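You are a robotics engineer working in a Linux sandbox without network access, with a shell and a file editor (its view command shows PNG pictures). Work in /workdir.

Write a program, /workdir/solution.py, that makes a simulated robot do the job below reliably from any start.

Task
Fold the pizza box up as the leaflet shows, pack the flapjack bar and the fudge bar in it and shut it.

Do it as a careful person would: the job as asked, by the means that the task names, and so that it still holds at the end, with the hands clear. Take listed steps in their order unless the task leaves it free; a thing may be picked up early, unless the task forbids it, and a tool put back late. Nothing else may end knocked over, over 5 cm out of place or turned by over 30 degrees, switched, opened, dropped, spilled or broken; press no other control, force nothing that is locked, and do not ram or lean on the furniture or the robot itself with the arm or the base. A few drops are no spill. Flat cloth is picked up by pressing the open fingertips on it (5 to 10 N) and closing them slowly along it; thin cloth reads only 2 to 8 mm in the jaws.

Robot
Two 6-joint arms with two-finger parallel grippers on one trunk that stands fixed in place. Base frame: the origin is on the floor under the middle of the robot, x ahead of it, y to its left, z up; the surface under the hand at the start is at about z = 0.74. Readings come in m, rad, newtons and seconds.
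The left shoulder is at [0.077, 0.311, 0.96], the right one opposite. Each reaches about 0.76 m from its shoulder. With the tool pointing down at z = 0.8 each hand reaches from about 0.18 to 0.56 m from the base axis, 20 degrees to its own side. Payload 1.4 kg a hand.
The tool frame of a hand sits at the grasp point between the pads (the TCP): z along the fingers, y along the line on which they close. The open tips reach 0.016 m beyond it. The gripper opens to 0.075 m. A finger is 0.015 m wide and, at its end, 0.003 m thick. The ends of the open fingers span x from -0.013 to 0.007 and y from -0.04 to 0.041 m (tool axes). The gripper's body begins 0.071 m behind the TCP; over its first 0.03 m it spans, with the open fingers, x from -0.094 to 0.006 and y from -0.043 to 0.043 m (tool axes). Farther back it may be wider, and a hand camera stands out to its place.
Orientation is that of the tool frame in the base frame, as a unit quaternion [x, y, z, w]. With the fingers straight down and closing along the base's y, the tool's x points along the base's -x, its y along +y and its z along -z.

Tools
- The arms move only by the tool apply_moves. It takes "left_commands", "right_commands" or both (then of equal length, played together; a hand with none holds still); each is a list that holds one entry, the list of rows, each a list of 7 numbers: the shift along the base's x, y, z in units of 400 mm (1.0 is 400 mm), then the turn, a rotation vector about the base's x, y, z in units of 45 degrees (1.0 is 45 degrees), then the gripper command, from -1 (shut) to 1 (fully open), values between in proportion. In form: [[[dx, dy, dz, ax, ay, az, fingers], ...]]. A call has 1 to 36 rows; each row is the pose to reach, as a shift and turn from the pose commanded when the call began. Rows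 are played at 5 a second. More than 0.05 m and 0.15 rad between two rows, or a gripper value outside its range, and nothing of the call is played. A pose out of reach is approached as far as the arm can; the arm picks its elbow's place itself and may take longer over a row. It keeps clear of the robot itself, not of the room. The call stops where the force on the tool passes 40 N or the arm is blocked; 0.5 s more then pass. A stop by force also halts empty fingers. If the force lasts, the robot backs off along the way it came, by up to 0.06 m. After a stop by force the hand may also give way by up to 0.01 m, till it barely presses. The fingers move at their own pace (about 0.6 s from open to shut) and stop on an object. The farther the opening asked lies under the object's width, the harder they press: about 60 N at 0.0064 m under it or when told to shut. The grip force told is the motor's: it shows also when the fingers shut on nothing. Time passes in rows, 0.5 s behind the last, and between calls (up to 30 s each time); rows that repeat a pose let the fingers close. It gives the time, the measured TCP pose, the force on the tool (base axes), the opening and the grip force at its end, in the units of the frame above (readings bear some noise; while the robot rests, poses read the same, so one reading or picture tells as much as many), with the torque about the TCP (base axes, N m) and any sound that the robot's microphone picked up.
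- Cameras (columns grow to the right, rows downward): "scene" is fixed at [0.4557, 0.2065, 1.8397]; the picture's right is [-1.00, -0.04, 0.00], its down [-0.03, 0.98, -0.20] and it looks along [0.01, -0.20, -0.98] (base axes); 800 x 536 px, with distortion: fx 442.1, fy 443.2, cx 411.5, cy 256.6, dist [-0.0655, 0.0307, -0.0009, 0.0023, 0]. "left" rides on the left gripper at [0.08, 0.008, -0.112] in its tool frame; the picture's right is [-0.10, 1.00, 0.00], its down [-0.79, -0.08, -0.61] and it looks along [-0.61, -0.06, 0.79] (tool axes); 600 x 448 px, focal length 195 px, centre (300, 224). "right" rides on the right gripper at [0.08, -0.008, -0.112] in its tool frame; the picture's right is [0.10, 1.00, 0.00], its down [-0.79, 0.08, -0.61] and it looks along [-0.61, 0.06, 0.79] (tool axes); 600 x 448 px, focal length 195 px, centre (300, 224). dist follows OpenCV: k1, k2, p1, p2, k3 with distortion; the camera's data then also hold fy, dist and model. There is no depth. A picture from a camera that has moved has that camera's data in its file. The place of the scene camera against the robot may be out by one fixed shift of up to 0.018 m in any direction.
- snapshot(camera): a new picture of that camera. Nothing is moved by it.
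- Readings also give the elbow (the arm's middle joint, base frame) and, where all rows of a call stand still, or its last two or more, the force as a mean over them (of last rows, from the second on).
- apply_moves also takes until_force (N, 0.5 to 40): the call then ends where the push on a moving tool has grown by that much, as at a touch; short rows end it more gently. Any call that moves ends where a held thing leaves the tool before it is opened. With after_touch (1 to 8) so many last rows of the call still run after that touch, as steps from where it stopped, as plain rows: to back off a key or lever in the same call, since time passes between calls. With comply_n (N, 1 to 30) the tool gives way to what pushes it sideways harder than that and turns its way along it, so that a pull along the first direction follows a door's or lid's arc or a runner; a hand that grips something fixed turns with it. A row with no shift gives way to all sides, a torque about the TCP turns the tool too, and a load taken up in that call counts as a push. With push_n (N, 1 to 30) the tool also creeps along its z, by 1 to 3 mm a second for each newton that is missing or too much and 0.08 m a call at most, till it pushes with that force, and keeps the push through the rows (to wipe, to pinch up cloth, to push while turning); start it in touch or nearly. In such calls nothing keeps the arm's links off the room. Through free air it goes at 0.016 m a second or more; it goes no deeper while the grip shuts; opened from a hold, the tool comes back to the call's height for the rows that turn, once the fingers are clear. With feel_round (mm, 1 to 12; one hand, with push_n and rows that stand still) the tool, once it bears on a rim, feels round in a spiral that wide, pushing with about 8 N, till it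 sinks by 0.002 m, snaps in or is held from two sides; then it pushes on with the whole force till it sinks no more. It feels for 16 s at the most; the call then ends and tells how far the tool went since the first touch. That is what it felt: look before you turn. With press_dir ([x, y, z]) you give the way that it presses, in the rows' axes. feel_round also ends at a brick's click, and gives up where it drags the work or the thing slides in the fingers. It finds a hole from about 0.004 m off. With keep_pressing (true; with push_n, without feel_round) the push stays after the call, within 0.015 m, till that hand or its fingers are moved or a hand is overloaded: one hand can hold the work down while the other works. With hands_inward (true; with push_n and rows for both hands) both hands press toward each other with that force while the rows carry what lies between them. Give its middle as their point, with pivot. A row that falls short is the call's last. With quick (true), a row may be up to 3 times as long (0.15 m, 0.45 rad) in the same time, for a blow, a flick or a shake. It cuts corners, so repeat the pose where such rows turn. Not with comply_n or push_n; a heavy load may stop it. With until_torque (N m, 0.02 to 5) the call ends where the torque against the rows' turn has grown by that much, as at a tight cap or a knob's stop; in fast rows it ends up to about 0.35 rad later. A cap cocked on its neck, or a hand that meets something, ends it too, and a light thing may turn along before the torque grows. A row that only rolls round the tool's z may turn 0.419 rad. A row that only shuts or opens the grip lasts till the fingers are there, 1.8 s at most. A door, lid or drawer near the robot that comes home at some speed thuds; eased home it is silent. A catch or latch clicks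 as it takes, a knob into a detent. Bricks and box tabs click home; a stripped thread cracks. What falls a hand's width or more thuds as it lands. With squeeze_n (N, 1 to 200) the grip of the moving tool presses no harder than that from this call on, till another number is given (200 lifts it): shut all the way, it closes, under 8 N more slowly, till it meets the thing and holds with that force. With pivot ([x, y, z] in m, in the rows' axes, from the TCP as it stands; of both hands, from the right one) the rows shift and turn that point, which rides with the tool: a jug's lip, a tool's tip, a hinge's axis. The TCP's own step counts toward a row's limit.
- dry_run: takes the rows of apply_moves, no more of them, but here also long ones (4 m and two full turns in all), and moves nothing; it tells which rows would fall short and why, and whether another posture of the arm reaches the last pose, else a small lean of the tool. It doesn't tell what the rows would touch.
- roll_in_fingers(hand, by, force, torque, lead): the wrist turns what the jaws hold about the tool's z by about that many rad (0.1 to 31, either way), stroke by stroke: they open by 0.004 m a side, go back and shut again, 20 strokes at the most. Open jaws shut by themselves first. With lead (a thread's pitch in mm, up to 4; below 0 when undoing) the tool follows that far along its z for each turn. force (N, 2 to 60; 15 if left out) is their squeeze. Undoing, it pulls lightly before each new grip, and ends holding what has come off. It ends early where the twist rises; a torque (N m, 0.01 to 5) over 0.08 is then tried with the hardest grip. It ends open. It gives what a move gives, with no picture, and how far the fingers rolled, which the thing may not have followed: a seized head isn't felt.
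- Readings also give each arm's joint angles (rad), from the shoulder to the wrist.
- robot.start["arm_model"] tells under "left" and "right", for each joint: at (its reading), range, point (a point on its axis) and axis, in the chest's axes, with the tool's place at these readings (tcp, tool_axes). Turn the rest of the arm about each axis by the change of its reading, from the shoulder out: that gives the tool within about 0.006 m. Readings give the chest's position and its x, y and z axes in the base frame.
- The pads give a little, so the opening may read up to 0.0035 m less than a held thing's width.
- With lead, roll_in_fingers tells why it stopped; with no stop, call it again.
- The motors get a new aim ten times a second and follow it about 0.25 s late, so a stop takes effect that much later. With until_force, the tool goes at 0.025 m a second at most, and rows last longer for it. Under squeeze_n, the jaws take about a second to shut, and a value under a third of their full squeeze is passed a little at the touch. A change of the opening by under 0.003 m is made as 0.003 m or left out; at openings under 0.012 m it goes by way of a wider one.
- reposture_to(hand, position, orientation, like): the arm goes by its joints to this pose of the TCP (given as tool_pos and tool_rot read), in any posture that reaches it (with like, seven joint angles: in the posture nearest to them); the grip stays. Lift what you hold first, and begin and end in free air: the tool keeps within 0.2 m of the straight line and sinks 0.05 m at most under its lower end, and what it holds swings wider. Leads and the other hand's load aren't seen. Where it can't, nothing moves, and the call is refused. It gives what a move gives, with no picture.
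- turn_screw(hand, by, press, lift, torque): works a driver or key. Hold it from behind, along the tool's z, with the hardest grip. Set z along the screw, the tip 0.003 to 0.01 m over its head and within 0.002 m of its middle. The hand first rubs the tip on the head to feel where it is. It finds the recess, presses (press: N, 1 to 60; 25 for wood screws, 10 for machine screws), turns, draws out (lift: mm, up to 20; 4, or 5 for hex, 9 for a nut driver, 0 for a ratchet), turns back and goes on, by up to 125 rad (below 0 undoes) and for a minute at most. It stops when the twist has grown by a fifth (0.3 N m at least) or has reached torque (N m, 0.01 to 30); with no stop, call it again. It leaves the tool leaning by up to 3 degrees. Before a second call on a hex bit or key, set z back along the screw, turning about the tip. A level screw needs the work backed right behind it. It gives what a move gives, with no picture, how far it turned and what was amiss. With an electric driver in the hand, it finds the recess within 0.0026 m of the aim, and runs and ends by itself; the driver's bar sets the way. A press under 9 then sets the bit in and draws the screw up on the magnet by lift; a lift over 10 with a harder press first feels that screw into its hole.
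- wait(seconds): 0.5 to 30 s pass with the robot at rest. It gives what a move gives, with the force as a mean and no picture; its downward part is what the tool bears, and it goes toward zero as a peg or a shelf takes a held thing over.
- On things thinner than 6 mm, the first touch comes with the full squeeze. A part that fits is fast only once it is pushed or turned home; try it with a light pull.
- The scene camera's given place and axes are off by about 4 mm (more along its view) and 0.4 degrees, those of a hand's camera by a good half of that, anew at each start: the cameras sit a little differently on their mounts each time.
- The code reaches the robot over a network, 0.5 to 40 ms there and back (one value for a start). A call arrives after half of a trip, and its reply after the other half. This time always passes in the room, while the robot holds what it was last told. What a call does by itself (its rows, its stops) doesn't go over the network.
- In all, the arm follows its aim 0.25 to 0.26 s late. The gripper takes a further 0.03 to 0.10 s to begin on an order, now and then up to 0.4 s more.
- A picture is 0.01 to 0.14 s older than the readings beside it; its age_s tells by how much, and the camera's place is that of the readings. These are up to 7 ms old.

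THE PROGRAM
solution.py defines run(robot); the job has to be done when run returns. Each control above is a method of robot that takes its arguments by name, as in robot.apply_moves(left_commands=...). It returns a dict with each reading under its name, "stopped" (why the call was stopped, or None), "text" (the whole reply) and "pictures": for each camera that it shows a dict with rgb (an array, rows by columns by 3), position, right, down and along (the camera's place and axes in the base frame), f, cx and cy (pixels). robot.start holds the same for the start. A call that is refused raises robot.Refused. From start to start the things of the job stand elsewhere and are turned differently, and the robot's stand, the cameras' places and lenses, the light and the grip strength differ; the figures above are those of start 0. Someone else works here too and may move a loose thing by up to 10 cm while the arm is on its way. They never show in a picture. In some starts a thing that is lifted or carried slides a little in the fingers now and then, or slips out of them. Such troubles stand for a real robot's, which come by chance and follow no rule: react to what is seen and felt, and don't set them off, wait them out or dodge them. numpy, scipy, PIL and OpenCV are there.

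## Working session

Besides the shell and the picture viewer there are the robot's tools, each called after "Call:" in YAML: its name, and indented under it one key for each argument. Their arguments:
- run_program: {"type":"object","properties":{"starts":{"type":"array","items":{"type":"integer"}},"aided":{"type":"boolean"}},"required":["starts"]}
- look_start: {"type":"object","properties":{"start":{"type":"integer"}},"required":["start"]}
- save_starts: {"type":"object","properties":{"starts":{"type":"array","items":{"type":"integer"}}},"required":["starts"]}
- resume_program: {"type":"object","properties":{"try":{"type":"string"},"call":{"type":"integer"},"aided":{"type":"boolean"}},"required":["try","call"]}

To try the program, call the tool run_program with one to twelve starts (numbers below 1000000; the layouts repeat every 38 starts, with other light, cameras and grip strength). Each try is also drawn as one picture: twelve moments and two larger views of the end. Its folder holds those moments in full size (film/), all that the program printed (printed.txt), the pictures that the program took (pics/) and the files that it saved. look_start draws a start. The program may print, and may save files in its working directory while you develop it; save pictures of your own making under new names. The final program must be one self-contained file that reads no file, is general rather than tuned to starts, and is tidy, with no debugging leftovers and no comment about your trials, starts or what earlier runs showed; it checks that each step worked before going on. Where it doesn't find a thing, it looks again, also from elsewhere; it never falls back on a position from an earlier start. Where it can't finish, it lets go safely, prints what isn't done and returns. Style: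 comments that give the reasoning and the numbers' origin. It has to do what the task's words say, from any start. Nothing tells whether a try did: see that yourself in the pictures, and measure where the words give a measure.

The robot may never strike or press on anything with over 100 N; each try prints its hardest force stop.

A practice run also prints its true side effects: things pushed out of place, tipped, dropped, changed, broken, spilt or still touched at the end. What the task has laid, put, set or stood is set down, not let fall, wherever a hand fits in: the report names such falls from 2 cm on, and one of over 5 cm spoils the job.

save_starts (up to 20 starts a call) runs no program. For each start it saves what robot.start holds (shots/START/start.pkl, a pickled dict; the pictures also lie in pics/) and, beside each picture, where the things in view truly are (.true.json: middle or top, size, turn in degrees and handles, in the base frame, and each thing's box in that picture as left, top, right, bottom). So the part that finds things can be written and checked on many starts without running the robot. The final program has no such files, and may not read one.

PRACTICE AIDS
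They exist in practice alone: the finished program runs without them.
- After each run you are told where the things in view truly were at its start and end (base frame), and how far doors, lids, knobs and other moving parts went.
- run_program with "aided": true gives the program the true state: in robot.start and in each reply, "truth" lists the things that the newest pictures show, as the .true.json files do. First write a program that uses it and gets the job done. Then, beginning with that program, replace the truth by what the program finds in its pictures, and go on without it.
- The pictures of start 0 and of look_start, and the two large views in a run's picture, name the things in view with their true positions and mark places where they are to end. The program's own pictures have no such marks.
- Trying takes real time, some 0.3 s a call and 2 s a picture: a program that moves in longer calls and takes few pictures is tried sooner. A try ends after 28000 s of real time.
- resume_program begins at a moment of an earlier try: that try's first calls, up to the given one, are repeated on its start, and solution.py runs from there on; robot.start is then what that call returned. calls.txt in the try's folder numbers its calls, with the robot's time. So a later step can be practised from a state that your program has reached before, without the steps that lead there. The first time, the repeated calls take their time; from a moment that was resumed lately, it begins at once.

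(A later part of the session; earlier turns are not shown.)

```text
truly, at the start (base frame, m): pizza box middle [0.374, -0.202, 0.741], turned 137.0 degrees; flapjack bar middle [0.54, -0.028, 0.748], turned 136.0 degrees; pizza box inside top [0.373, -0.203, 0.743], turned 137.0 degrees; fudge bar middle [0.672, -0.162, 0.748], turned -21.0 degrees; pizza box back wall middle [0.293, -0.289, 0.741], turned to -0.0 degrees (shut 90.0, open 0.0); pizza box left back ear middle [0.376, -0.365, 0.741], turned to 0.0 degrees (shut 90.0, open 0.0); pizza box lid middle [0.216, -0.371, 0.741], turned to 0.0 degrees (shut 90.0, open 0.0); pizza box left lid wing middle [0.289, -0.444, 0.741], turned to 0.0 degrees (shut 90.0, open 0.0); pizza box right front ear middle [0.371, -0.039, 0.741], turned to -0.0 degrees (shut 90.0, open 0.0); pizza box left side middle [0.457, -0.279, 0.741], turned to 0.0 degrees (shut 90.0, open 0.0); pizza box right back ear middle [0.211, -0.211, 0.741], turned to 0.0 degrees (shut 90.0, open 0.0); pizza box right side middle [0.291, -0.125, 0.741], turned to 0.0 degrees (shut 90.0, open 0.0); pizza box right lid wing middle [0.139, -0.304, 0.741], turned to 0.0 degrees (shut 90.0, open 0.0); pizza box lid flap middle [0.142, -0.45, 0.741], turned to 0.0 degrees (shut 90.0, open 0.0); leaflet middle [0.532, -0.54, 0.873], turned -122.0 degrees; pizza box front wall middle [0.455, -0.115, 0.741], turned to -0.0 degrees (shut 90.0, open 0.0)
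truly, at the end (base frame, m): pizza box middle [0.399, -0.132, 0.741], turned 172.0 degrees; pizza box right lid wing middle [0.318, -0.125, 0.774], turned to 91.4 degrees (shut 90.0, open 0.0); pizza box right side middle [0.313, -0.121, 0.768], turned to 89.6 degrees (shut 90.0, open 0.0); pizza box wall top middle [0.411, -0.045, 0.795], turned to 84.8 degrees (shut 90.0, open 0.0); pizza box lid flap middle [0.41, -0.053, 0.773], turned to 87.6 degrees (shut 90.0, open 0.0); pizza box lid middle [0.398, -0.139, 0.795], turned to 92.1 degrees (shut 90.0, open 0.0); pizza box inner wall middle [0.411, -0.048, 0.769], turned to 94.4 degrees (shut 90.0, open 0.0); pizza box front wall middle [0.412, -0.041, 0.768], turned to 89.5 degrees (shut 90.0, open 0.0); pizza box right back ear middle [0.331, -0.212, 0.768], turned to 90.8 degrees (shut 90.0, open 0.0); pizza box back wall middle [0.387, -0.224, 0.768], turned to 87.7 degrees (shut 90.0, open 0.0); pizza box left lid wing middle [0.481, -0.147, 0.774], turned to 88.4 degrees (shut 90.0, open 0.0); pizza box left side middle [0.485, -0.144, 0.768], turned to 89.5 degrees (shut 90.0, open 0.0)
truly, parts that move: pizza box back wall turns from 90 (shut) to 0 (open) degrees: -0 at the start, -0.8 to 90.5 on the way, 87.7 at the end; pizza box left back ear turns from 90 (shut) to 0 (open) degrees: 0 at the start, -16.3 to 159.8 on the way, 89.8 at the end; pizza box lid turns from 90 (shut) to 0 (open) degrees: 0 at the start, -3.1 to 92.1 on the way, 92.1 at the end; pizza box left lid wing turns from 90 (shut) to 0 (open) degrees: 0 at the start, 0 to 154.1 on the way, 88.4 at the end; pizza box right front ear turns from 90 (shut) to 0 (open) degrees: -0 at the start, -6.1 to 160.1 on the way, 89.6 at the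 end; pizza box left side turns from 90 (shut) to 0 (open) degrees: 0 at the start, 0 to 142.2 on the way, 89.5 at the end; pizza box right back ear turns from 90 (shut) to 0 (open) degrees: 0 at the start, -6.1 to 159.8 on the way, 90.8 at the end; pizza box right side turns from 90 (shut) to 0 (open) degrees: 0 at the start, 0 to 137.6 on the way, 89.6 at the end
Traceback (most recent call last):
  File "solution.py", line 1560, in run
    b=Body(robot); work(b)
                   ~~~~^^^
  File "solution.py", line 1562, in work
    try: left=do_job(b)
              ~~~~~~^^^
  File "solution.py", line 1556, in do_job
    take_step(b,step)
    ~~~~~~~~~^^^^^^^^
  File "solution.py", line 1649, in take_step
    _n[0]+=1; save(b,str(_n[0])); log('@%d %s'%(_n[0],b.last['time_s'])); _take0(b,step)
                                                                          ~~~~~~^^^^^^^^
  File "solution.py", line 1545, in take_step
    step.do(b,plan)
    ~~~~~~~^^^^^^^^
  File "solution.py", line 1535, in <lambda>
    if not b.checked: return Step('check the lid',lambda b,st,draws:(0,),lambda b,plan:check_lid(b),0,None)
                                                                                       ~~~~~~~~~^^^
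  File "solution.py", line 1395, in check_lid
    go_to_view(b,h,st.c+st.R@[20,0,50],near=eye); views.append(b.look(h)); place,angles=lid_state(st,views); b.est.locate(place,5); record(b,views[-1],None); log(I((views[-1].p-st.c)@st.R))
                                                                                                                                    ~~~~~~^^^^^^^^^^^^^^^^^^
  File "solution.py", line 1635, in record
    log('  v%d%s'%(_cnt[0],vw.name[0]),{True:'',False:'FAIL',None:'none'}[seen],'%.2f/%d'%(vw.share,vw.count),tstr(_shot[0]) if T else '~'+bstr(st),'ERR '+' '.join(bad) if bad else '')
                                                                                           ^^^^^^^^
AttributeError: 'View' object has no attribute 'share'

start 13: the program crashed; ended at 1544 s after 622 calls; force stops 0; side effects: stall box lid is still touched; picture: runs/080_start13/film.png
truly, at the start (base frame, m): pizza box middle [0.351, -0.205, 0.741], turned 141.0 degrees; flapjack bar middle [0.459, 0.143, 0.748], turned -34.0 degrees; pizza box inside top [0.35, -0.207, 0.743], turned 141.0 degrees; fudge bar middle [0.693, 0.01, 0.748], turned -80.0 degrees; pizza box back wall middle [0.277, -0.298, 0.741], turned to -0.0 degrees (shut 90.0, open 0.0); pizza box right side middle [0.263, -0.135, 0.741], turned to 0.0 degrees (shut 90.0, open 0.0); pizza box right front ear middle [0.337, -0.043, 0.741], turned to -0.0 degrees (shut 90.0, open 0.0); pizza box left side middle [0.44, -0.276, 0.741], turned to 0.0 degrees (shut 90.0, open 0.0); pizza box right back ear middle [0.19, -0.226, 0.741], turned to 0.0 degrees (shut 90.0, open 0.0); pizza box left back ear middle [0.366, -0.368, 0.741], turned to 0.0 degrees (shut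 90.0, open 0.0); leaflet middle [0.517, -0.389, 0.873], turned -132.0 degrees; pizza box front wall middle [0.425, -0.113, 0.741], turned to -0.0 degrees (shut 90.0, open 0.0); pizza box wall top middle [0.444, -0.09, 0.741], turned to -0.0 degrees (shut 90.0, open 0.0); pizza box lid middle [0.207, -0.386, 0.741], turned to 0.0 degrees (shut 90.0, open 0.0); pizza box left front ear middle [0.513, -0.184, 0.741], turned to -0.0 degrees (shut 90.0, open 0.0); pizza box inner wall middle [0.462, -0.067, 0.741], turned to -0.0 degrees (shut 90.0, open 0.0)
truly, at the end (base frame, m): pizza box middle [0.372, 0.167, 0.742], turned 160.0 degrees; flapjack bar middle [0.362, 0.135, 0.752], turned -20.0 degrees; pizza box inside top [0.372, 0.166, 0.743], turned 160.0 degrees; fudge bar middle [0.39, 0.2, 0.751], turned -22.0 degrees; pizza box lid middle [0.348, 0.101, 0.862], turned to 59.8 degrees (shut 90.0, open 0.0); pizza box right lid wing middle [0.277, 0.147, 0.854], turned to 89.5 degrees (shut 90.0, open 0.0); pizza box back wall middle [0.336, 0.069, 0.765], turned to 61.8 degrees (shut 90.0, open 0.0); pizza box lid flap middle [0.37, 0.162, 0.945], turned to 34.1 degrees (shut 90.0, open 0.0); pizza box right back ear middle [0.288, 0.106, 0.768], turned to 93.1 degrees (shut 90.0, open 0.0); pizza box right side middle [0.291, 0.197, 0.768], turned to 89.1 degrees (shut 90.0, open 0.0); pizza box left side middle [0.454, 0.137, 0.768], turned to 89.2 degrees (shut 90.0, open 0.0); pizza box wall top middle [0.403, 0.25, 0.795], turned to 88.4 degrees (shut 90.0, open 0.0); pizza box inner wall middle [0.401, 0.247, 0.769], turned to 90.8 degrees (shut 90.0, open 0.0); pizza box front wall middle [0.404, 0.254, 0.768], turned to 89.5 degrees (shut 90.0,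 open 0.0); pizza box right front ear middle [0.349, 0.27, 0.768], turned to 89.6 degrees (shut 90.0, open 0.0)
truly, parts that move: pizza box back wall turns from 90 (shut) to 0 (open) degrees: -0 at the start, -0.3 to 90.6 on the way, 61.8 at the end; pizza box right side turns from 90 (shut) to 0 (open) degrees: 0 at the start, 0 to 138.5 on the way, 89.1 at the end; pizza box right front ear turns from 90 (shut) to 0 (open) degrees: -0 at the start, -7.9 to 146.9 on the way, 89.6 at the end; pizza box left side turns from 90 (shut) to 0 (open) degrees: 0 at the start, 0 to 141.2 on the way, 89.2 at the end; pizza box right back ear turns from 90 (shut) to 0 (open) degrees: 0 at the start, -7.9 to 172 on the way, 93.1 at the end; pizza box left back ear turns from 90 (shut) to 0 (open) degrees: 0 at the start, -13.6 to 167.6 on the way, 93.2 at the end; pizza box front wall turns from 90 (shut) to 0 (open) degrees: -0 at the start, -0.1 to 94.1 on the way, 89.5 at the end; pizza box wall top turns from 90 (shut) to 0 (open) degrees: -0 at the start, -0 to 90.1 on the way, 88.4 at the end
Traceback (most recent call last):
  File "solution.py", line 1560, in run
    b=Body(robot); work(b)
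                   ~~~~^^^
  File "solution.py", line 1562, in work
    try: left=do_job(b)
              ~~~~~~^^^
  File "solution.py", line 1556, in do_job
    take_step(b,step)
    ~~~~~~~~~^^^^^^^^
  File "solution.py", line 1649, in take_step
    _n[0]+=1; save(b,str(_n[0])); log('@%d %s'%(_n[0],b.last['time_s'])); _take0(b,step)
                                                                          ~~~~~~^^^^^^^^
  File "solution.py", line 1545, in take_step
    step.do(b,plan)
    ~~~~~~~^^^^^^^^
  File "solution.py", line 1535, in <lambda>
    if not b.checked: return Step('check the lid',lambda b,st,draws:(0,),lambda b,plan:check_lid(b),0,None)
                                                                                       ~~~~~~~~~^^^
  File "solution.py", line 1395, in check_lid
    go_to_view(b,h,st.c+st.R@[20,0,50],near=eye); views.append(b.look(h)); place,angles=lid_state(st,views); b.est.locate(place,5); record(b,views[-1],None); log(I((views[-1].p-st.c)@st.R))
                                                                                                                                    ~~~~~~^^^^^^^^^^^^^^^^^^
  File "solution.py", line 1635, in record
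    log('  v%d%s'%(_cnt[0],vw.name[0]),{True:'',False:'FAIL',None:'none'}[seen],'%.2f/%d'%(vw.share,vw.count),tstr(_shot[0]) if T else '~'+bstr(st),'ERR '+' '.join(bad) if bad else '')
                                                                                           ^^^^^^^^
AttributeError: 'View' object has no attribute 'share'

start 14: the program crashed; ended at 1255 s after 535 calls; force stops 0; side effects: none; picture: runs/080_start14/film.png
truly, at the start (base frame, m): pizza box middle [0.317, -0.191, 0.741], turned -160.0 degrees; flapjack bar middle [0.477, 0.087, 0.748], turned -7.0 degrees; pizza box inside top [0.317, -0.193, 0.743], turned -160.0 degrees; fudge bar middle [0.516, 0.217, 0.748], turned 120.0 degrees; pizza box back wall middle [0.358, -0.302, 0.741], turned to -0.0 degrees (shut 90.0, open 0.0); pizza box left back ear middle [0.464, -0.262, 0.741], turned to 0.0 degrees (shut 90.0, open 0.0); pizza box left side middle [0.423, -0.152, 0.741], turned to 0.0 degrees (shut 90.0, open 0.0); pizza box right back ear middle [0.252, -0.341, 0.741], turned to 0.0 degrees (shut 90.0, open 0.0); pizza box right side middle [0.211, -0.23, 0.741], turned to 0.0 degrees (shut 90.0, open 0.0); pizza box lid middle [0.397, -0.408, 0.741], turned to 0.0 degrees (shut 90.0, open 0.0); pizza box front wall middle [0.275, -0.08, 0.741], turned to -0.0 degrees (shut 90.0, open 0.0); pizza box left lid wing middle [0.495, -0.375, 0.741], turned to 0.0 degrees (shut 90.0, open 0.0); pizza box right lid wing middle [0.302, -0.447, 0.741], turned to 0.0 degrees (shut 90.0, open 0.0); pizza box left front ear middle [0.382, -0.041, 0.741], turned to -0.0 degrees (shut 90.0, open 0.0); pizza box wall top middle [0.265, -0.052, 0.741], turned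 to -0.0 degrees (shut 90.0, open 0.0); pizza box right front ear middle [0.17, -0.12, 0.741], turned to -0.0 degrees (shut 90.0, open 0.0)
truly, at the end (base frame, m): pizza box middle [0.414, -0.04, 0.741], turned 166.0 degrees; flapjack bar middle [0.381, -0.03, 0.751], turned -104.0 degrees; pizza box right lid wing middle [0.333, -0.024, 0.77], turned to 88.9 degrees (shut 90.0, open 0.0); pizza box right side middle [0.33, -0.019, 0.768], turned to 89.6 degrees (shut 90.0, open 0.0); pizza box lid middle [0.412, -0.047, 0.791], turned to 94.0 degrees (shut 90.0, open 0.0); pizza box right back ear middle [0.337, -0.111, 0.768], turned to 90.4 degrees (shut 90.0, open 0.0); pizza box wall top middle [0.436, 0.046, 0.795], turned to 78.0 degrees (shut 90.0, open 0.0); pizza box back wall middle [0.391, -0.13, 0.768], turned to 88.1 degrees (shut 90.0, open 0.0); pizza box inner wall middle [0.435, 0.042, 0.77], turned to 101.1 degrees (shut 90.0, open 0.0); pizza box lid flap middle [0.434, 0.038, 0.766], turned to 85.8 degrees (shut 90.0, open 0.0); pizza box front wall middle [0.437, 0.049, 0.768], turned to 89.6 degrees (shut 90.0, open 0.0); pizza box left side middle [0.498, -0.062, 0.768], turned to 89.6 degrees (shut 90.0, open 0.0); leaflet middle [0.673, -0.164, 0.873], turned -84.0 degrees
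truly, parts that move: pizza box back wall turns from 90 (shut) to 0 (open) degrees: -0 at the start, -0.8 to 90.6 on the way, 88.1 at the end; pizza box left back ear turns from 90 (shut) to 0 (open) degrees: 0 at the start, -16.2 to 161.1 on the way, 90.3 at the end; pizza box left side turns from 90 (shut) to 0 (open) degrees: 0 at the start, 0 to 142.2 on the way, 89.6 at the end; pizza box right back ear turns from 90 (shut) to 0 (open) degrees: 0 at the start, -23.4 to 165.4 on the way, 90.4 at the end; pizza box right side turns from 90 (shut) to 0 (open) degrees: 0 at the start, 0 to 144.8 on the way, 89.6 at the end; pizza box lid turns from 90 (shut) to 0 (open) degrees: 0 at the start, -1.1 to 94 on the way, 94 at the end; pizza box front wall turns from 90 (shut) to 0 (open) degrees: -0 at the start, -0.1 to 90.7 on the way, 89.6 at the end; pizza box left lid wing turns from 90 (shut) to 0 (open) degrees: 0 at the start, 0 to 151.3 on the way, 88.1 at the end
Traceback (most recent call last):
  File "solution.py", line 1560, in run
    b=Body(robot); work(b)
                   ~~~~^^^
  File "solution.py", line 1562, in work
    try: left=do_job(b)
              ~~~~~~^^^
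  File "solution.py", line 1556, in do_job
    take_step(b,step)
    ~~~~~~~~~^^^^^^^^
  File "solution.py", line 1649, in take_step
    _n[0]+=1; save(b,str(_n[0])); log('@%d %s'%(_n[0],b.last['time_s'])); _take0(b,step)
                                                                          ~~~~~~^^^^^^^^
  File "solution.py", line 1545, in take_step
    step.do(b,plan)
    ~~~~~~~^^^^^^^^
  File "solution.py", line 1535, in <lambda>
    if not b.checked: return Step('check the lid',lambda b,st,draws:(0,),lambda b,plan:check_lid(b),0,None)
                                                                                       ~~~~~~~~~^^^
  File "solution.py", line 1395, in check_lid
    go_to_view(b,h,st.c+st.R@[20,0,50],near=eye); views.append(b.look(h)); place,angles=lid_state(st,views); b.est.locate(place,5); record(b,views[-1],None); log(I((views[-1].p-st.c)@st.R))
                                                                                                                                    ~~~~~~^^^^^^^^^^^^^^^^^^
  File "solution.py", line 1635, in record
    log('  v%d%s'%(_cnt[0],vw.name[0]),{True:'',False:'FAIL',None:'none'}[seen],'%.2f/%d'%(vw.share,vw.count),tstr(_shot[0]) if T else '~'+bstr(st),'ERR '+' '.join(bad) if bad else '')
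                                                                                           ^^^^^^^^
AttributeError: 'View' object has no attribute 'share'

start 15: the program crashed; ended at 1280 s after 556 calls; force stops 0; side effects: none; picture: runs/080_start15/film.png
truly, at the start (base frame, m): pizza box middle [0.424, -0.205, 0.741], turned 98.0 degrees; flapjack bar middle [0.591, 0.108, 0.748], turned -151.0 degrees; pizza box inside top [0.422, -0.205, 0.743], turned 98.0 degrees; fudge bar middle [0.47, 0.036, 0.748], turned -6.0 degrees; pizza box left lid wing middle [0.204, -0.337, 0.741], turned to 0.0 degrees (shut 90.0, open 0.0); pizza box left back ear middle [0.322, -0.332, 0.741], turned to 0.0 degrees (shut 90.0, open 0.0); pizza box lid middle [0.194, -0.235, 0.741], turned to 0.0 degrees (shut 90.0, open 0.0); pizza box left side middle [0.438, -0.317, 0.741], turned to -0.0 degrees (shut 90.0, open 0.0); pizza box back wall middle [0.306, -0.22, 0.741], turned to -0.0 degrees (shut 90.0, open 0.0); pizza box right lid wing middle [0.177, -0.133, 0.741], turned to 0.0 degrees (shut 90.0, open 0.0)
truly, at the end (base frame, m): pizza box middle [0.415, -0.173, 0.741], turned 171.0 degrees; flapjack bar middle [0.378, -0.169, 0.751], turned -99.0 degrees; pizza box right lid wing middle [0.333, -0.164, 0.775], turned to 88.0 degrees (shut 90.0, open 0.0); pizza box right front ear middle [0.371, -0.077, 0.768], turned to 89.6 degrees (shut 90.0, open 0.0); pizza box right side middle [0.329, -0.16, 0.768], turned to 89.6 degrees (shut 90.0, open 0.0); pizza box wall top middle [0.428, -0.086, 0.795], turned to 84.3 degrees (shut 90.0, open 0.0); pizza box lid middle [0.414, -0.18, 0.795], turned to 91.5 degrees (shut 90.0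, open 0.0); pizza box lid flap middle [0.427, -0.094, 0.774], turned to 88.2 degrees (shut 90.0, open 0.0); pizza box inner wall middle [0.428, -0.09, 0.769], turned to 94.9 degrees (shut 90.0, open 0.0); pizza box front wall middle [0.429, -0.082, 0.768], turned to 89.5 degrees (shut 90.0, open 0.0); pizza box right back ear middle [0.345, -0.251, 0.768], turned to 91.4 degrees (shut 90.0, open 0.0); pizza box back wall middle [0.401, -0.265, 0.768], turned to 87.9 degrees (shut 90.0, open 0.0); pizza box left lid wing middle [0.495, -0.189, 0.775], turned to 91.1 degrees (shut 90.0, open 0.0); pizza box left side middle [0.501, -0.186, 0.768], turned to 89.8 degrees (shut 90.0, open 0.0)
truly, parts that move: pizza box left lid wing turns from 90 (shut) to 0 (open) degrees: 0 at the start, 0 to 154.7 on the way, 91.1 at the end; pizza box left back ear turns from 90 (shut) to 0 (open) degrees: 0 at the start, -11 to 172 on the way, 92.6 at the end; pizza box lid turns from 90 (shut) to 0 (open) degrees: 0 at the start, -8.1 to 91.7 on the way, 91.5 at the end; pizza box left side turns from 90 (shut) to 0 (open) degrees: -0 at the start, -0 to 140 on the way, 89.8 at the end; pizza box back wall turns from 90 (shut) to 0 (open) degrees: -0 at the start, -2.1 to 90.6 on the way, 87.9 at the end; pizza box right lid wing turns from 90 (shut) to 0 (open) degrees: 0 at the start, 0 to 148.4 on the way, 88 at the end; pizza box right back ear turns from 90 (shut) to 0 (open) degrees: 0 at the start, -16.2 to 161.2 on the way, 91.4 at the end; pizza box left front ear turns from 90 (shut) to 0 (open) degrees: -0 at the start, -11 to 142.7 on the way, 90 at the end
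Traceback (most recent call last):
  File "solution.py", line 1560, in run
    b=Body(robot); work(b)
                   ~~~~^^^
  File "solution.py", line 1562, in work
    try: left=do_job(b)
              ~~~~~~^^^
  File "solution.py", line 1556, in do_job
    take_step(b,step)
    ~~~~~~~~~^^^^^^^^
  File "solution.py", line 1649, in take_step
    _n[0]+=1; save(b,str(_n[0])); log('@%d %s'%(_n[0],b.last['time_s'])); _take0(b,step)
                                                                          ~~~~~~^^^^^^^^
  File "solution.py", line 1545, in take_step
    step.do(b,plan)
    ~~~~~~~^^^^^^^^
  File "solution.py", line 1535, in <lambda>
    if not b.checked: return Step('check the lid',lambda b,st,draws:(0,),lambda b,plan:check_lid(b),0,None)
                                                                                       ~~~~~~~~~^^^
  File "solution.py", line 1395, in check_lid
    go_to_view(b,h,st.c+st.R@[20,0,50],near=eye); views.append(b.look(h)); place,angles=lid_state(st,views); b.est.locate(place,5); record(b,views[-1],None); log(I((views[-1].p-st.c)@st.R))
                                                                                                                                    ~~~~~~^^^^^^^^^^^^^^^^^^
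  File "solution.py", line 1635, in record
    log('  v%d%s'%(_cnt[0],vw.name[0]),{True:'',False:'FAIL',None:'none'}[seen],'%.2f/%d'%(vw.share,vw.count),tstr(_shot[0]) if T else '~'+bstr(st),'ERR '+' '.join(bad) if bad else '')
                                                                                           ^^^^^^^^
AttributeError: 'View' object has no attribute 'share'

start 17: the program crashed; ended at 1094 s after 483 calls; force stops 1, the hardest at 42 N; side effects: none; picture: runs/080_start17/film.png
truly, at the start (base frame, m): pizza box middle [0.506, -0.183, 0.741], turned 166.0 degrees; flapjack bar middle [0.348, 0.101, 0.748], turned -95.0 degrees; pizza box inside top [0.505, -0.185, 0.743], turned 166.0 degrees; fudge bar middle [0.582, 0.195, 0.748], turned 95.0 degrees; pizza box lid flap middle [0.426, -0.513, 0.741], turned to 0.0 degrees (shut 90.0, open 0.0); pizza box right lid wing middle [0.35, -0.387, 0.741], turned to 0.0 degrees (shut 90.0, open 0.0); pizza box lid middle [0.451, -0.408, 0.741], turned to 0.0 degrees (shut 90.0, open 0.0); pizza box left lid wing middle [0.55, -0.436, 0.741], turned to 0.0 degrees (shut 90.0, open 0.0); pizza box right back ear middle [0.368, -0.271, 0.741], turned to 0.0 degrees (shut 90.0, open 0.0); pizza box back wall middle [0.478, -0.298, 0.741], turned to -0.0 degrees (shut 90.0, open 0.0); pizza box left back ear middle [0.588, -0.324, 0.741], turned to 0.0 degrees (shut 90.0, open 0.0)
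truly, at the end (base frame, m): pizza box middle [0.47, -0.009, 0.741], turned 178.0 degrees; pizza box lid middle [0.469, -0.016, 0.792], turned to 93.9 degrees (shut 90.0, open 0.0); pizza box right lid wing middle [0.387, -0.01, 0.771], turned to 89.2 degrees (shut 90.0, open 0.0); pizza box right side middle [0.383, -0.005, 0.768], turned to 89.6 degrees (shut 90.0, open 0.0); pizza box wall top middle [0.473, 0.08, 0.795], turned to 81.7 degrees (shut 90.0, open 0.0); pizza box right back ear middle [0.409, -0.094, 0.768], turned to 90.5 degrees (shut 90.0, open 0.0); pizza box lid flap middle [0.473, 0.072, 0.767], turned to 85.9 degrees (shut 90.0, open 0.0); pizza box inner wall middle [0.473, 0.076, 0.769], turned to 97.5 degrees (shut 90.0, open 0.0); pizza box back wall middle [0.466, -0.101, 0.768], turned to 87.8 degrees (shut 90.0, open 0.0); pizza box front wall middle [0.473, 0.083, 0.768], turned to 89.5 degrees (shut 90.0, open 0.0); pizza box left side middle [0.556, -0.012, 0.768], turned to 89.6 degrees (shut 90.0, open 0.0)
truly, parts that move: pizza box lid flap turns from 90 (shut) to 0 (open) degrees: 0 at the start, 0 to 129.3 on the way, 85.9 at the end; pizza box right lid wing turns from 90 (shut) to 0 (open) degrees: 0 at the start, 0 to 156.3 on the way, 89.2 at the end; pizza box lid turns from 90 (shut) to 0 (open) degrees: 0 at the start, -6.3 to 93.9 on the way, 93.9 at the end; pizza box left lid wing turns from 90 (shut) to 0 (open) degrees: 0 at the start, 0 to 150.2 on the way, 88.1 at the end; pizza box right back ear turns from 90 (shut) to 0 (open) degrees: 0 at the start, -9.3 to 163.2 on the way, 90.5 at the end; pizza box back wall turns from 90 (shut) to 0 (open) degrees: -0 at the start, -1.1 to 90.5 on the way, 87.8 at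 the end; pizza box left back ear turns from 90 (shut) to 0 (open) degrees: 0 at the start, -10.1 to 163.1 on the way, 90.5 at the end; pizza box right side turns from 90 (shut) to 0 (open) degrees: 0 at the start, 0 to 140.5 on the way, 89.6 at the end
Traceback (most recent call last):
  File "solution.py", line 1560, in run
    b=Body(robot); work(b)
                   ~~~~^^^
  File "solution.py", line 1562, in work
    try: left=do_job(b)
              ~~~~~~^^^
  File "solution.py", line 1556, in do_job
    take_step(b,step)
    ~~~~~~~~~^^^^^^^^
  File "solution.py", line 1649, in take_step
    _n[0]+=1; save(b,str(_n[0])); log('@%d %s'%(_n[0],b.last['time_s'])); _take0(b,step)
                                                                          ~~~~~~^^^^^^^^
  File "solution.py", line 1545, in take_step
    step.do(b,plan)
    ~~~~~~~^^^^^^^^
  File "solution.py", line 1535, in <lambda>
    if not b.checked: return Step('check the lid',lambda b,st,draws:(0,),lambda b,plan:check_lid(b),0,None)
                                                                                       ~~~~~~~~~^^^
  File "solution.py", line 1395, in check_lid
    go_to_view(b,h,st.c+st.R@[20,0,50],near=eye); views.append(b.look(h)); place,angles=lid_state(st,views); b.est.locate(place,5); record(b,views[-1],None); log(I((views[-1].p-st.c)@st.R))
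                                                                                                                                    ~~~~~~^^^^^^^^^^^^^^^^^^
  File "solution.py", line 1635, in record
    log('  v%d%s'%(_cnt[0],vw.name[0]),{True:'',False:'FAIL',None:'none'}[seen],'%.2f/%d'%(vw.share,vw.count),tstr(_shot[0]) if T else '~'+bstr(st),'ERR '+' '.join(bad) if bad else '')
                                                                                           ^^^^^^^^
AttributeError: 'View' object has no attribute 'share'
```

```bash
cd /workdir; for d in runs/080*; do echo $d $(tail -1 $d/printed.txt) $(grep -c STUCK $d/out.txt) $(grep -c '^#' $d/out.txt) $(tail -1 $d/calls.txt); done
```

```text
runs/080_start1 AttributeError: 'View' object has no attribute 'share' 0 28 559 1288.0 s snapshot
runs/080_start10 Not done: pack the fudge, and what follows it. 3 27 508 1153.2 s apply_moves
runs/080_start11 Not done: turn bear+, and what follows it. 5 10 201 536.4 s apply_moves
runs/080_start12 AttributeError: 'View' object has no attribute 'share' 1 24 496 1195.7 s snapshot
runs/080_start13 AttributeError: 'View' object has no attribute 'share' 3 30 620 1544.2 s snapshot
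runs/080_start14 AttributeError: 'View' object has no attribute 'share' 1 27 535 1254.8 s snapshot
runs/080_start15 AttributeError: 'View' object has no attribute 'share' 1 30 556 1280.0 s snapshot
runs/080_start17 AttributeError: 'View' object has no attribute 'share' 1 25 483 1093.6 s snapshot
runs/080_start3 AttributeError: 'View' object has no attribute 'share' 0 28 546 1195.0 s snapshot
runs/080_start4 AttributeError: 'View' object has no attribute 'share' 2 26 538 1252.7 s snapshot
runs/080_start5 AttributeError: 'View' object has no attribute 'share' 0 28 572 1303.5 s snapshot
runs/080_start8 Not done: roll the front, and what follows it. 1 19 425 1014.5 s apply_moves
```

```bash
cd /workdir; ls; wc src/*; cat dev/dbg.py | head -120
```

```text
dev
pics
runs
shots
solution.py
src
start0
view
   125    657   4073 src/a_base.py
    61    165   3035 src/b_box.py
   149    528  10132 src/c_see.py
   134    819   5933 src/c_tour.py
    79    279   4887 src/d_est.py
    70    304   4389 src/d_room.py
   164    843  11506 src/e_move.py
    96    537   6410 src/e_watch.py
   319   1669  25569 src/f_fold.py
    78    430   6302 src/g_place.py
   123    634  10094 src/h_lid.py
    97    540   7790 src/i_bars.py
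    73    394   4602 src/j_job.py
  1568   7799 104722 total
import pickle,builtins,os,time
np.set_printoptions(suppress=True,linewidth=200,precision=1)
TRUE={'front':'front wall','top':'wall top','inner':'inner wall','back':'back wall','lid':'lid','flap':'lid flap','side+':'right side','side-':'left side','fear+':'right front ear','fear-':'left front ear','bear+':'right back ear','bear-':'left back ear','wing+':'right lid wing','wing-':'left lid wing'}
_f=open('out.txt','w')
_stuck=[0]
def log(*a): _stuck[0]+=a[:1]==('STUCK',); builtins.print(*a,file=_f,flush=True)
def I(v): return ','.join('%.0f'%x for x in np.ravel(v)).replace('-0','0')
def I1(v): return ','.join('%.1f'%x for x in np.ravel(v))
def fmt(r): return '%.0f:'%r[0]+','.join(x[0] if isinstance(x,str) else I(x) for x in r[1])
def tdict(r): return {t['name'].replace('pizza box ',''):t for t in r.get('truth',[])}
def tang(r):
    T=tdict(r); return {n:T[m]['now'] for n,m in TRUE.items() if m in T}
def truth_state(r):
    T=tdict(r)
    if 'pizza box' not in T: return None
    c=np.array(T['pizza box']['centre'])*1000; a=T['pizza box']['yaw']-90
    st=State([c[0],c[1],740],rot(Z,a),tang(r)); st.tilt=T['pizza box']['tilt']
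    A=[];Bq=[]
    for n in('front','back','side+','side-'):
        if TRUE[n] in T: A.append([*PANELS[n][1],0]); Bq.append(np.array(T[TRUE[n]]['pivot'])*1000)
    if len(A)>=3 and st.tilt<1:
        A=np.array(A+[[0,0,0]]);Bq=np.array(Bq+[c]); a=A[:,0]+1j*A[:,1]; b=Bq[:,0]+1j*Bq[:,1]
        th=np.angle(((b-b.mean())*np.conj(a-a.mean())).sum()); cc=b.mean()-a.mean()*np.exp(1j*th)
        st.c[:2]=cc.real,cc.imag; st.R=turn([0,0,th])
    return st
_was={}; _shot=[None]; _cnt=[0]; _priors=[]
def tell(r): _shot[0]=r; _priors.clear()
def tstr(r):
    st=truth_state(r); out=[]
    for k,v in tang(r).items():
        if abs(v-_was.get(k,0))>=1.5: out.append('%s=%.0f'%(k,v)); _was[k]=v
    if st:
        B=np.r_[st.c[:2],azimuth(st.R[:,0])]
        if (abs(B-_was.get('B',0))>[4,4,2]).any(): out.append('B'+I(B)); _was['B']=B
        if st.tilt: out.append('TILT%s'%st.tilt)
    return ' '.join(out)
def rep(b,h,tag='',at=None):
    st=b.est.box(); me=b.here(h); aim=b.aim[h]; at=aim.at if at is None else at
    loc=lambda p:(p-st.c)@st.R
    log('   ',tag,h[0],I(loc(me.point(at))),'e',I(loc(me.point(at))-loc(aim.point(at)) if getattr(b,'err_t',0)!=b.last['time_s'] else -b.err@st.R),'F',I(np.array(b.last[h+'_force'])@st.R),'w%.0f/%.0f'%(b.width(h),b.last[h+'_finger_force']),'|',tstr(b.last))
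def draw(st,vw,sc=1):
    im=cv2.resize(vw.pic['rgb'][...,::-1],None,fx=sc,fy=sc); A=measure(st,vw,st.frames(),3)
    if A is None: return im
    E,q,n,idx,sil,ppm,d,good=A
    for qq,s,g in zip(q,sil,good): cv2.circle(im,tuple(int(x) for x in (qq+0.5)*sc),1,((255,0,0) if s else (255,255,0)) if g else (0,0,255),-1)
    return im
_STD=('stops so far','stopped in row','time_s','left_','right_','chest','right joints','left joints')
_note0=Body.note
def _note(s):
    _note0(s)
    x=[l for l in s.last['text'].split('\n') if not l.startswith(_STD)]
    if x or s.last['stopped']: log('   !!',(s.last['stopped'] or '').replace('the force on the tool passed its','').replace('; the commanded p','|')[11:62],[l.replace('hand out of reach, approached as far as the arm can','OOR')[:130] for l in x] or '')
Body.note=_note
_see0=Belief.see
def _see(s,vw,*a,**k):
    _priors.append((s.x.copy(),s.P.copy(),a,k)); return _see0(s,vw,*a,**k)
Belief.see=_see
def record(b,vw,seen):
    _cnt[0]+=1; st=b.est.box(); T=truth_state(_shot[0]); bad=[]
    vw.p,vw.R=b.est.camera(vw.name,vw.pic,vw.tool,b.est.x)
    if T:
        d=way(place_of(T),place_of(st))
        if (abs(d)>[9,9,2]).any(): bad.append('B'+I(d))
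    bad+=['%s:%.0f~%.0f'%(n,st.ang[n],b.est.doubt(n)) for n,a in tang(_shot[0]).items() if abs(st.ang[n]-a)>(4.5 if n not in('top','inner') else 12)]
    im=draw(st,vw); cv2.putText(im,'v%d'%_cnt[0],(250,16),0,0.55,(0,255,255),1); cv2.imwrite('v%03d_%s.jpg'%(_cnt[0],vw.name),im,[1,80])
    pickle.dump((vw.name,{**vw.pic,'rgb':cv2.imencode('.png',vw.pic['rgb'])[1],'grey':cv2.imencode('.png',(vw.grey*255).astype(np.uint8))[1],'edge':b.room.edge},vw.tool,[(x,P.astype(np.float32),a,k) for x,P,a,k in _priors[:3]],T and(place_of(T),T.ang)),open('v%03d.pkl'%_cnt[0],'wb'))
    log('  v%d%s'%(_cnt[0],vw.name[0]),{True:'',False:'FAIL',None:'none'}[seen],'%.2f/%d'%(vw.share,vw.count),tstr(_shot[0]) if T else '~'+bstr(st),'ERR '+' '.join(bad) if bad else '')
_bel={}
def bstr(st):
    out=[]
    for k,v in st.ang.items():
        if abs(v-_bel.get(k,0))>=2.5: out.append('%s=%.0f'%(k,v)); _bel[k]=v
    if (abs(place_of(st)-_bel.get('B',0))>[5,5,2]).any(): out.append('B'+I(place_of(st))); _bel['B']=place_of(st)
    return ' '.join(out)
_n=[0]
def told(b,step,plan):
    log('#%s'%step.name,fmt(plan) if len(plan)>1 and plan[1] else plan[0],'hold '+I(plan[2]) if len(plan)>2 and plan[2] else '','t%.0f cpu%.0f'%(b.last['time_s'],time.process_time()))
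_take0=take_step
def take_step(b,step):
    if b.tries[step.name]>=4 or _stuck[0]>=7: log('GIVE UP',step.name); b.tries[step.name]=9; return
    _n[0]+=1; save(b,str(_n[0])); log('@%d %s'%(_n[0],b.last['time_s'])); _take0(b,step)
def save(b,name):
    d={k:v for k,v in b.__dict__.items() if k not in('robot','last','vw')}; est=d.pop('est'); aim=d.pop('aim'); d['room']=d['room'].__dict__
    pickle.dump((d,est.__dict__,{h:a.__dict__ for h,a in aim.items()}),open('ck_%s.pkl'%name,'wb'))
def load(robot,path):
    b=Body.__new__(Body); d,e,aim=pickle.load(open(path,'rb')); b.outcomes=(); b.checked=False; b.__dict__.update(d); b.robot=robot; b.last=robot.start
    r=Room.__new__(Room); r.__dict__.update(b.room); b.room=r
    b.est=Belief.__new__(Belief); b.est.__dict__.update(e); b.aim={}
    for h,a in aim.items(): b.aim[h]=Pt.__new__(Pt); b.aim[h].__dict__.update(a)
    return b
def resume(robot,run,n):
    'run: folder name'
    global survey
    import glob
    b=load(robot,'/workdir/runs/%s/ck_%d.pkl'%(run,n)); survey=lambda b:None; _n[0]=n-1; return b
def tbar(name):
    t=tdict(_shot[0]).get(name+' bar'); return 'true '+I([*np.array(t['centre'])*1000,t['yaw'],t.get('tilt',0)]) if t else ''
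def auto(robot,*runs):
    'resume from the checkpoint whose time matches'
    import glob
    for d in sorted(sum((glob.glob('/workdir/runs/%s*'%r) for r in runs),[])):
        if not os.path.exists(d+'/out.txt') or os.path.samefile(d,'.'): continue
        m=[int(l[1:].split()[0]) for l in open(d+'/out.txt') if l[0]=='@' and abs(float(l.split()[1])-robot.start['time_s'])<0.15]
        if m: log('resumed',d,m[0]); return resume(robot,os.path.basename(d),m[0])
    raise SystemExit('no checkpoint')
def only(robot,runs,n=1,until=lambda b:False):
    'resume and do n steps'
    global next_step
    b=auto(robot,*runs); first=_n[0]; ns=next_step
    next_step=lambda b:None if _n[0]>=first+n or until(b) else ns(b)
    work(b)
```

```bash
cd /workdir; cat src/h_lid.py
```

```text
# ---------------------------------------------------------------- the back wall and the lid
def raised(total): return {'back':min(total,90),'lid':max(total-90,0)}
def wing_pose(st,total,goal,name,h,sign,reach,first,last,w=24,out=0,pull=0):
    """The jaws astride a standing wing. They close along the back crease, so the wing may pivot between the pads as the lid rises."""
    F,t=with_angles(st,{**raised(total),name:90}).frames()[name]; p=t+F@[-144.6-reach-pull,np.sign(PANELS[name][1][1])*(82+26),0]
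    y=st.R[:,1]*sign; R=rot(st.R[:,1],first+(last-first)*total/goal)@np.array([cross(y,-Z),y,-Z]).T
    return Pt(p-R[:,2]*out,R,w,(-3,0,4),-F[:,0]*pull/3)
def plan_raise(b,st,goal,draws=100):
    stages=(0,goal/2,goal); cards=[Card(with_angles(st,raised(a))) for a in stages]
    def keys(name,*how):
        return [(wing_pose(st,0,goal,name,*how,w=36,out=50),cards[0],()),*((wing_pose(st,a,goal,name,*how,w=10),c,(name,'flap')) for a,c in zip(stages,cards)),(wing_pose(st,goal*0.55,goal,name,*how,w=30,out=50),Card(with_angles(st,raised(goal*0.55))),())]
    def plan(h):
        score,(name,*how)=search(lambda name,*x:rate(b,h,keys(name,h,*x))-0.2*x[3]-0.03*x[2],['wing+','wing-'],[1,-1],(100,138),(-35,15),(-15,45),draws=2*draws)
        return score,[h,name]+how,keys(name,h,*how),((-35,40),(-55,55),0)
    return best_pair(b,st,[plan(h) for h in HANDS],draws)
def raise_lid(b,plan,goal):
    """Crease the back wall: lift the lid by a wing, keep it up, and let it back until the crease is slack."""
    _,(h,name,*how),hold=plan; take_hold(b,h,hold)
    def pose(a,**k): return wing_pose(st,a,goal,name,h,*how,**k)
    st=b.est.box(); b.travel(h,pose(0,w=36,out=50)); st=observe(b,h)
    b.outcomes=({'back':(5,45),'lid':(-5,5)},{'back':(-2,8),name:(40,100)})
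    shift=follow(b,h,[pose(0,w=36,out=25)],step=14); shift=follow(b,h,[pose(0,w=30)],shift*0.8,step=10); shut=pose(0,w=0).but(shift*0.5)
    b.go(h,shut,shut,shut,shut,step=3,squeeze_n=8); rep(b,h,'grasp'); last=0
    for a in np.linspace(0,goal,5)[1:]:
        if b.width(h)<1.2: break
        shift=follow(b,h,[pose(t,w=0,pull=4) for t in np.linspace(last,a,6)[1:]],shift*0.7,step=14,most=14); last=a; rep(b,h,'%.0f'%a)
    else: b.wait(5)
    b.go(h,*(pose(a,w=0,pull=2) for a in np.linspace(last,last*0.55,10)[1:]),step=16,again=1,carry_on=True); rep(b,h,'back')
    b.go(h,pose(last*0.55,w=26),pose(last*0.55,w=30,out=50),step=14,squeeze_n=200,again=1,carry_on=True)
    review(b,h)
def lid_pose(J,total,lean,gap=0,push=0):
    """Shut fingers behind the lid: under its front edge at first, then sliding down to its middle."""
    face=max(total,104+lean)
    tip=arc(53,min(total,90))+arc(173,total)-arc(np.interp(total,[10,40,70,115],[32,40,42,93]),face)+arc(1.3+3*np.cos(np.radians(face-90-lean)),face-90)
    return J.pose(0,(tip[0]+gap,max(tip[1],5)),lean,0,arc(push,total+90))
def overhang(st):
    """How far outside the lid the fingers must come down: beyond the flap, and beyond a back wall that leans out."""
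    back,total=np.radians([st.ang['back'],min(lid_angle(st),90)])
    return 38+45*max(np.cos(np.radians(lid_angle(st)+st.ang['flap'])),0)+53*max(np.cos(back)-np.cos(total),0)
def lid_angle(st): return st.ang['back']+st.ang['lid']
def plan_swing(b,st,h,draws=100):
    now=min(lid_angle(st),140); stages=[a for a in(70,110,130) if a>now-6]; cards=[Card(st)]+[Card(with_angles(st,raised(a))) for a in stages]
    def keys(sign,along,pitch,lean):
        J=Jaws(st,'back',h,sign,along,pitch); first=lid_pose(J,now-6,lean,gap=overhang(st))
        return [(first.but(Z*65),cards[0],()),(first,cards[0],())]+[(lid_pose(J,a,lean),c,NAMES) for a,c in zip(stages,cards[1:])]
    score,how=search(lambda *x:rate(b,h,keys(*x))-0.1*abs(x[1])-0.03*abs(x[2])-0.3*abs(x[3]+40),[1,-1],(-30,30),(-45,45),(-48,-32),draws=2*draws)
    value=min(score,plan_tuck(b,st,OTHER[h],b.bulk(h,lid_pose(Jaws(st,'back',h,*how[:3]),165,how[3])),draws//2)[0]) if score>-15 else score
    return value,[h]+how,keys(*how),RIM
def plan_shut(b,st,draws=100): return best_pair(b,st,[plan_swing(b,st,h,draws) for h in HANDS],draws)
def tuck_pose(J,rise,flap,arm,gap=0,push=0):
    """Shut fingers on the flap's outer face, `arm` from its crease, while the lid stands `rise` degrees above level."""
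    tip=[-183.2,53]+arc(173,rise)+arc(arm,rise-flap)+arc(3.8+gap,rise-flap+90)
    return J.pose(0,tip,-16,0,arc(-push,rise-flap+90))
def plan_tuck(b,st,h,other,draws=150):
    now=st.ang['flap']; stages=((21,now,34),(21,111,29),(11,101,29)); cards=[Card(with_angles(st,{**raised(180-e),'flap':a})) for e,a,_ in stages]
    def score(sign,along,pitch):
        J=Jaws(st,'front',h,sign,along,pitch)
        keys=[(tuck_pose(J,*stages[0],gap=25),cards[0],())]+[(tuck_pose(J,*a),c,('flap','lid','top','inner','front')) for a,c in zip(stages,cards)]
        return rate(b,h,keys,other)-0.15*abs(along)-0.05*abs(pitch)
    return search(score,[1,-1],(-25,25),(-45,45),draws=draws)
AJAR=({'back':(35,75),'lid':(25,70),'flap':(35,75)},{'back':(84,92),'lid':(65,86),'flap':(20,100)},{'back':(5,50),'lid':(-5,20),'flap':(35,75)})
LID=('back','lid','flap')
LID_STATES=((89,92,88),(88,80,95),(88,70,60),(80,58,55),(55,48,55),(27,7,55))
def expect_lid(b,angles,sd):
    for n,a in zip(LID,angles): b.est.expect(n,a,sd)
def shut_lid(b,plan):
    """Swing the lid over with one hand, turn its flap down with the other, and press it home."""
    _,(*how,lean),hold=plan; h=how[0]; g=OTHER[h]; take_hold(b,h,hold)
    st=b.est.box(); b.travel(h,lid_pose(Jaws(st,'back',*how),min(lid_angle(st),140)-6,lean,gap=overhang(st)).but(Z*65))
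    st=observe(b,h); K=Jaws(st,'back',*how); now=min(lid_angle(st),140)-6
    def pose(a,**k): return lid_pose(K,a,lean,**k)
    b.outcomes=AJAR; b.checked=False
    shift=follow(b,h,[pose(now,gap=overhang(st))],step=14); shift=follow(b,h,[pose(now)],shift*0.7,step=10); rep(b,h,'under')
    for a in(40,70,110,130,159):
        if a>150: b.holding.pop(g); pt=b.aim[g].but(f=(0,0,0)); b.go(g,pt,pt.but(st.R@[15,0,10]),pt.but(st.R@[60,0,40]),step=20)
        if a>now: shift=follow(b,h,[pose(t,push=1) for t in np.linspace(now,a,int((a-now)/5)+2)[1:]],shift*0.7,step=14 if a<150 else 7,most=10); now=a; rep(b,h,str(a))
    for n,a in raised(159).items(): b.est.expect(n,a,3)
    b.doubts=()
    b.est.loosen(place=4,yaw=1.5,creases=1.5)
    try: home=tuck_flap(b,g,lambda a,push:pose(a,push=push).but(shift))
    except Stuck as why: log('tuck:',why); home=False; b.go(h,*(pose(a) for a in range(150,100,-10)),step=14)
    b.go(h,b.aim[h].but(Z*3,f=(0,0,0)),b.aim[h].but(Z*75,f=(0,0,0)),step=10)
    if home: expect_lid(b,LID_STATES[0],1); b.outcomes=()
    else: b.doubts=AJAR; review(b,h)
def tuck_flap(b,g,lid):
    """While the other hand keeps the lid 21 degrees open, push the flap upright; then both go down until the front wall has it. True if the lid went down to the rim."""
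    h=OTHER[g]; st=b.est.box(); value,how=plan_tuck(b,st,g,b.bulk(h,b.aim[h],lid(170,0))); log('tuck',fmt((value,how)))
    b.travel(g,tuck_pose(Jaws(st,'front',g,*how),21,st.ang['flap'],34,gap=30))
    st=observe(b,g,steady=False); J=Jaws(st,'front',g,*how); rise=180-lid_angle(st); now=st.ang['flap']
    pt=tuck_pose(J,rise,now,34,gap=6); shift=settle(b,g,pt,follow(b,g,[pt],step=12)); rep(b,g,'on')
    def pose(t): return tuck_pose(J,rise,now+(rise+90-now)*t,34-5*t,gap=-3*t,push=0.5+3.5*t)
    for t in(0.5,1):
        shift=follow(b,g,[pose(k) for k in np.linspace(t-0.5,t,4)],shift*0.8,step=5,most=10); rep(b,g,str(t))
    shift=settle(b,g,pose(1),shift,most=12); rep(b,g,'set'); steps=np.linspace(rise,11,6)[1:]
    b.play({g:[tuck_pose(J,e,e+90,29,gap=-3,push=4).but(shift) for e in steps],h:[lid(180-e,2) for e in steps]},again=1); rep(b,g,'in'); rep(b,h,'in')
    b.go(h,lid(174,3),step=3); rep(b,h,'deeper')
    b.go(g,tuck_pose(J,11,101,29,gap=6).but(Z*3),tuck_pose(J,11,101,29,gap=40).but(Z*40),step=10)
    pt=lid(180,9); b.go(h,pt,pt,pt,step=3,again=1); rep(b,h,'home'); b.wait(min(6*b.tries['shut the lid'],30)); home=b.here(h).point(pt.at)[2]<TABLE+66; b.go(h,lid(178,0),step=10); return home
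def cover(vw,evidence,corners):
    """The sum of the evidence within the outline that these panels have in the picture."""
    mask=np.zeros(evidence.shape,np.uint8)
    for P in corners: cv2.fillConvexPoly(mask,np.round(np.clip(vw.px(P),-3000,3000)*8).astype(np.int32),1,shift=3)
    return cv2.mean(evidence,mask)[0]*cv2.countNonZero(mask)
def lid_state(st,views):
    """The state of the lid whose outline takes in most card and least table. A shut box shows few clear edges, and its shaded walls count for neither."""
    pixels=np.indices(views[0].card.shape)[::-1].reshape(2,-1).T.astype(float); found=[]
    evidence=[(vw.card-0.45)*(1-vw.grey)*(vw.room.on_table(vw.ground(pixels))>0).reshape(vw.card.shape) for vw in views]
    for angles in LID_STATES:
        F=frames({**st.ang,**dict(zip(LID,angles))}); corners=[F[n][1]+P@F[n][0][:,:2].T for n,P in zip(NAMES,POLY) if 'ear' not in n]
        def score(*shift):
            s=placed(st,place_of(st)+shift); return sum(cover(vw,e,[s.c+P@s.R.T for P in corners]) for vw,e in zip(views,evidence))
        found.append((*search(score,(-25,25),(-25,25),(-7,7),draws=120),angles))
    log('lid',[(I(f[0]),I(f[1])) for f in found]); _,shift,angles=max(found); return place_of(st)+shift,angles
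def check_lid(b):
    """Card creeps back for some seconds, so the lid is left alone for a quarter of a minute. Seen at a slant from the side and from behind, a lid that has risen hides some table."""
    for h in HANDS: make_way(b,h)
    b.wait(15); views=[]
    for u,v in((0,190),(-190,0)):
        st=b.est.box(); eye=st.c+st.R@[u,v,200]; h='left' if eye[1]>100 else 'right'; make_way(b,OTHER[h])
        go_to_view(b,h,st.c+st.R@[20,0,50],near=eye); views.append(b.look(h)); place,angles=lid_state(st,views); b.est.locate(place,5); record(b,views[-1],None); log(I((views[-1].p-st.c)@st.R))
        if sum(angles[:2])<150: break
    expect_lid(b,angles,1); b.checked=angles==LID_STATES[0]
    if not b.checked: b.outcomes=({n:(a-9,a+9) for n,a in zip(LID,angles)},)
```

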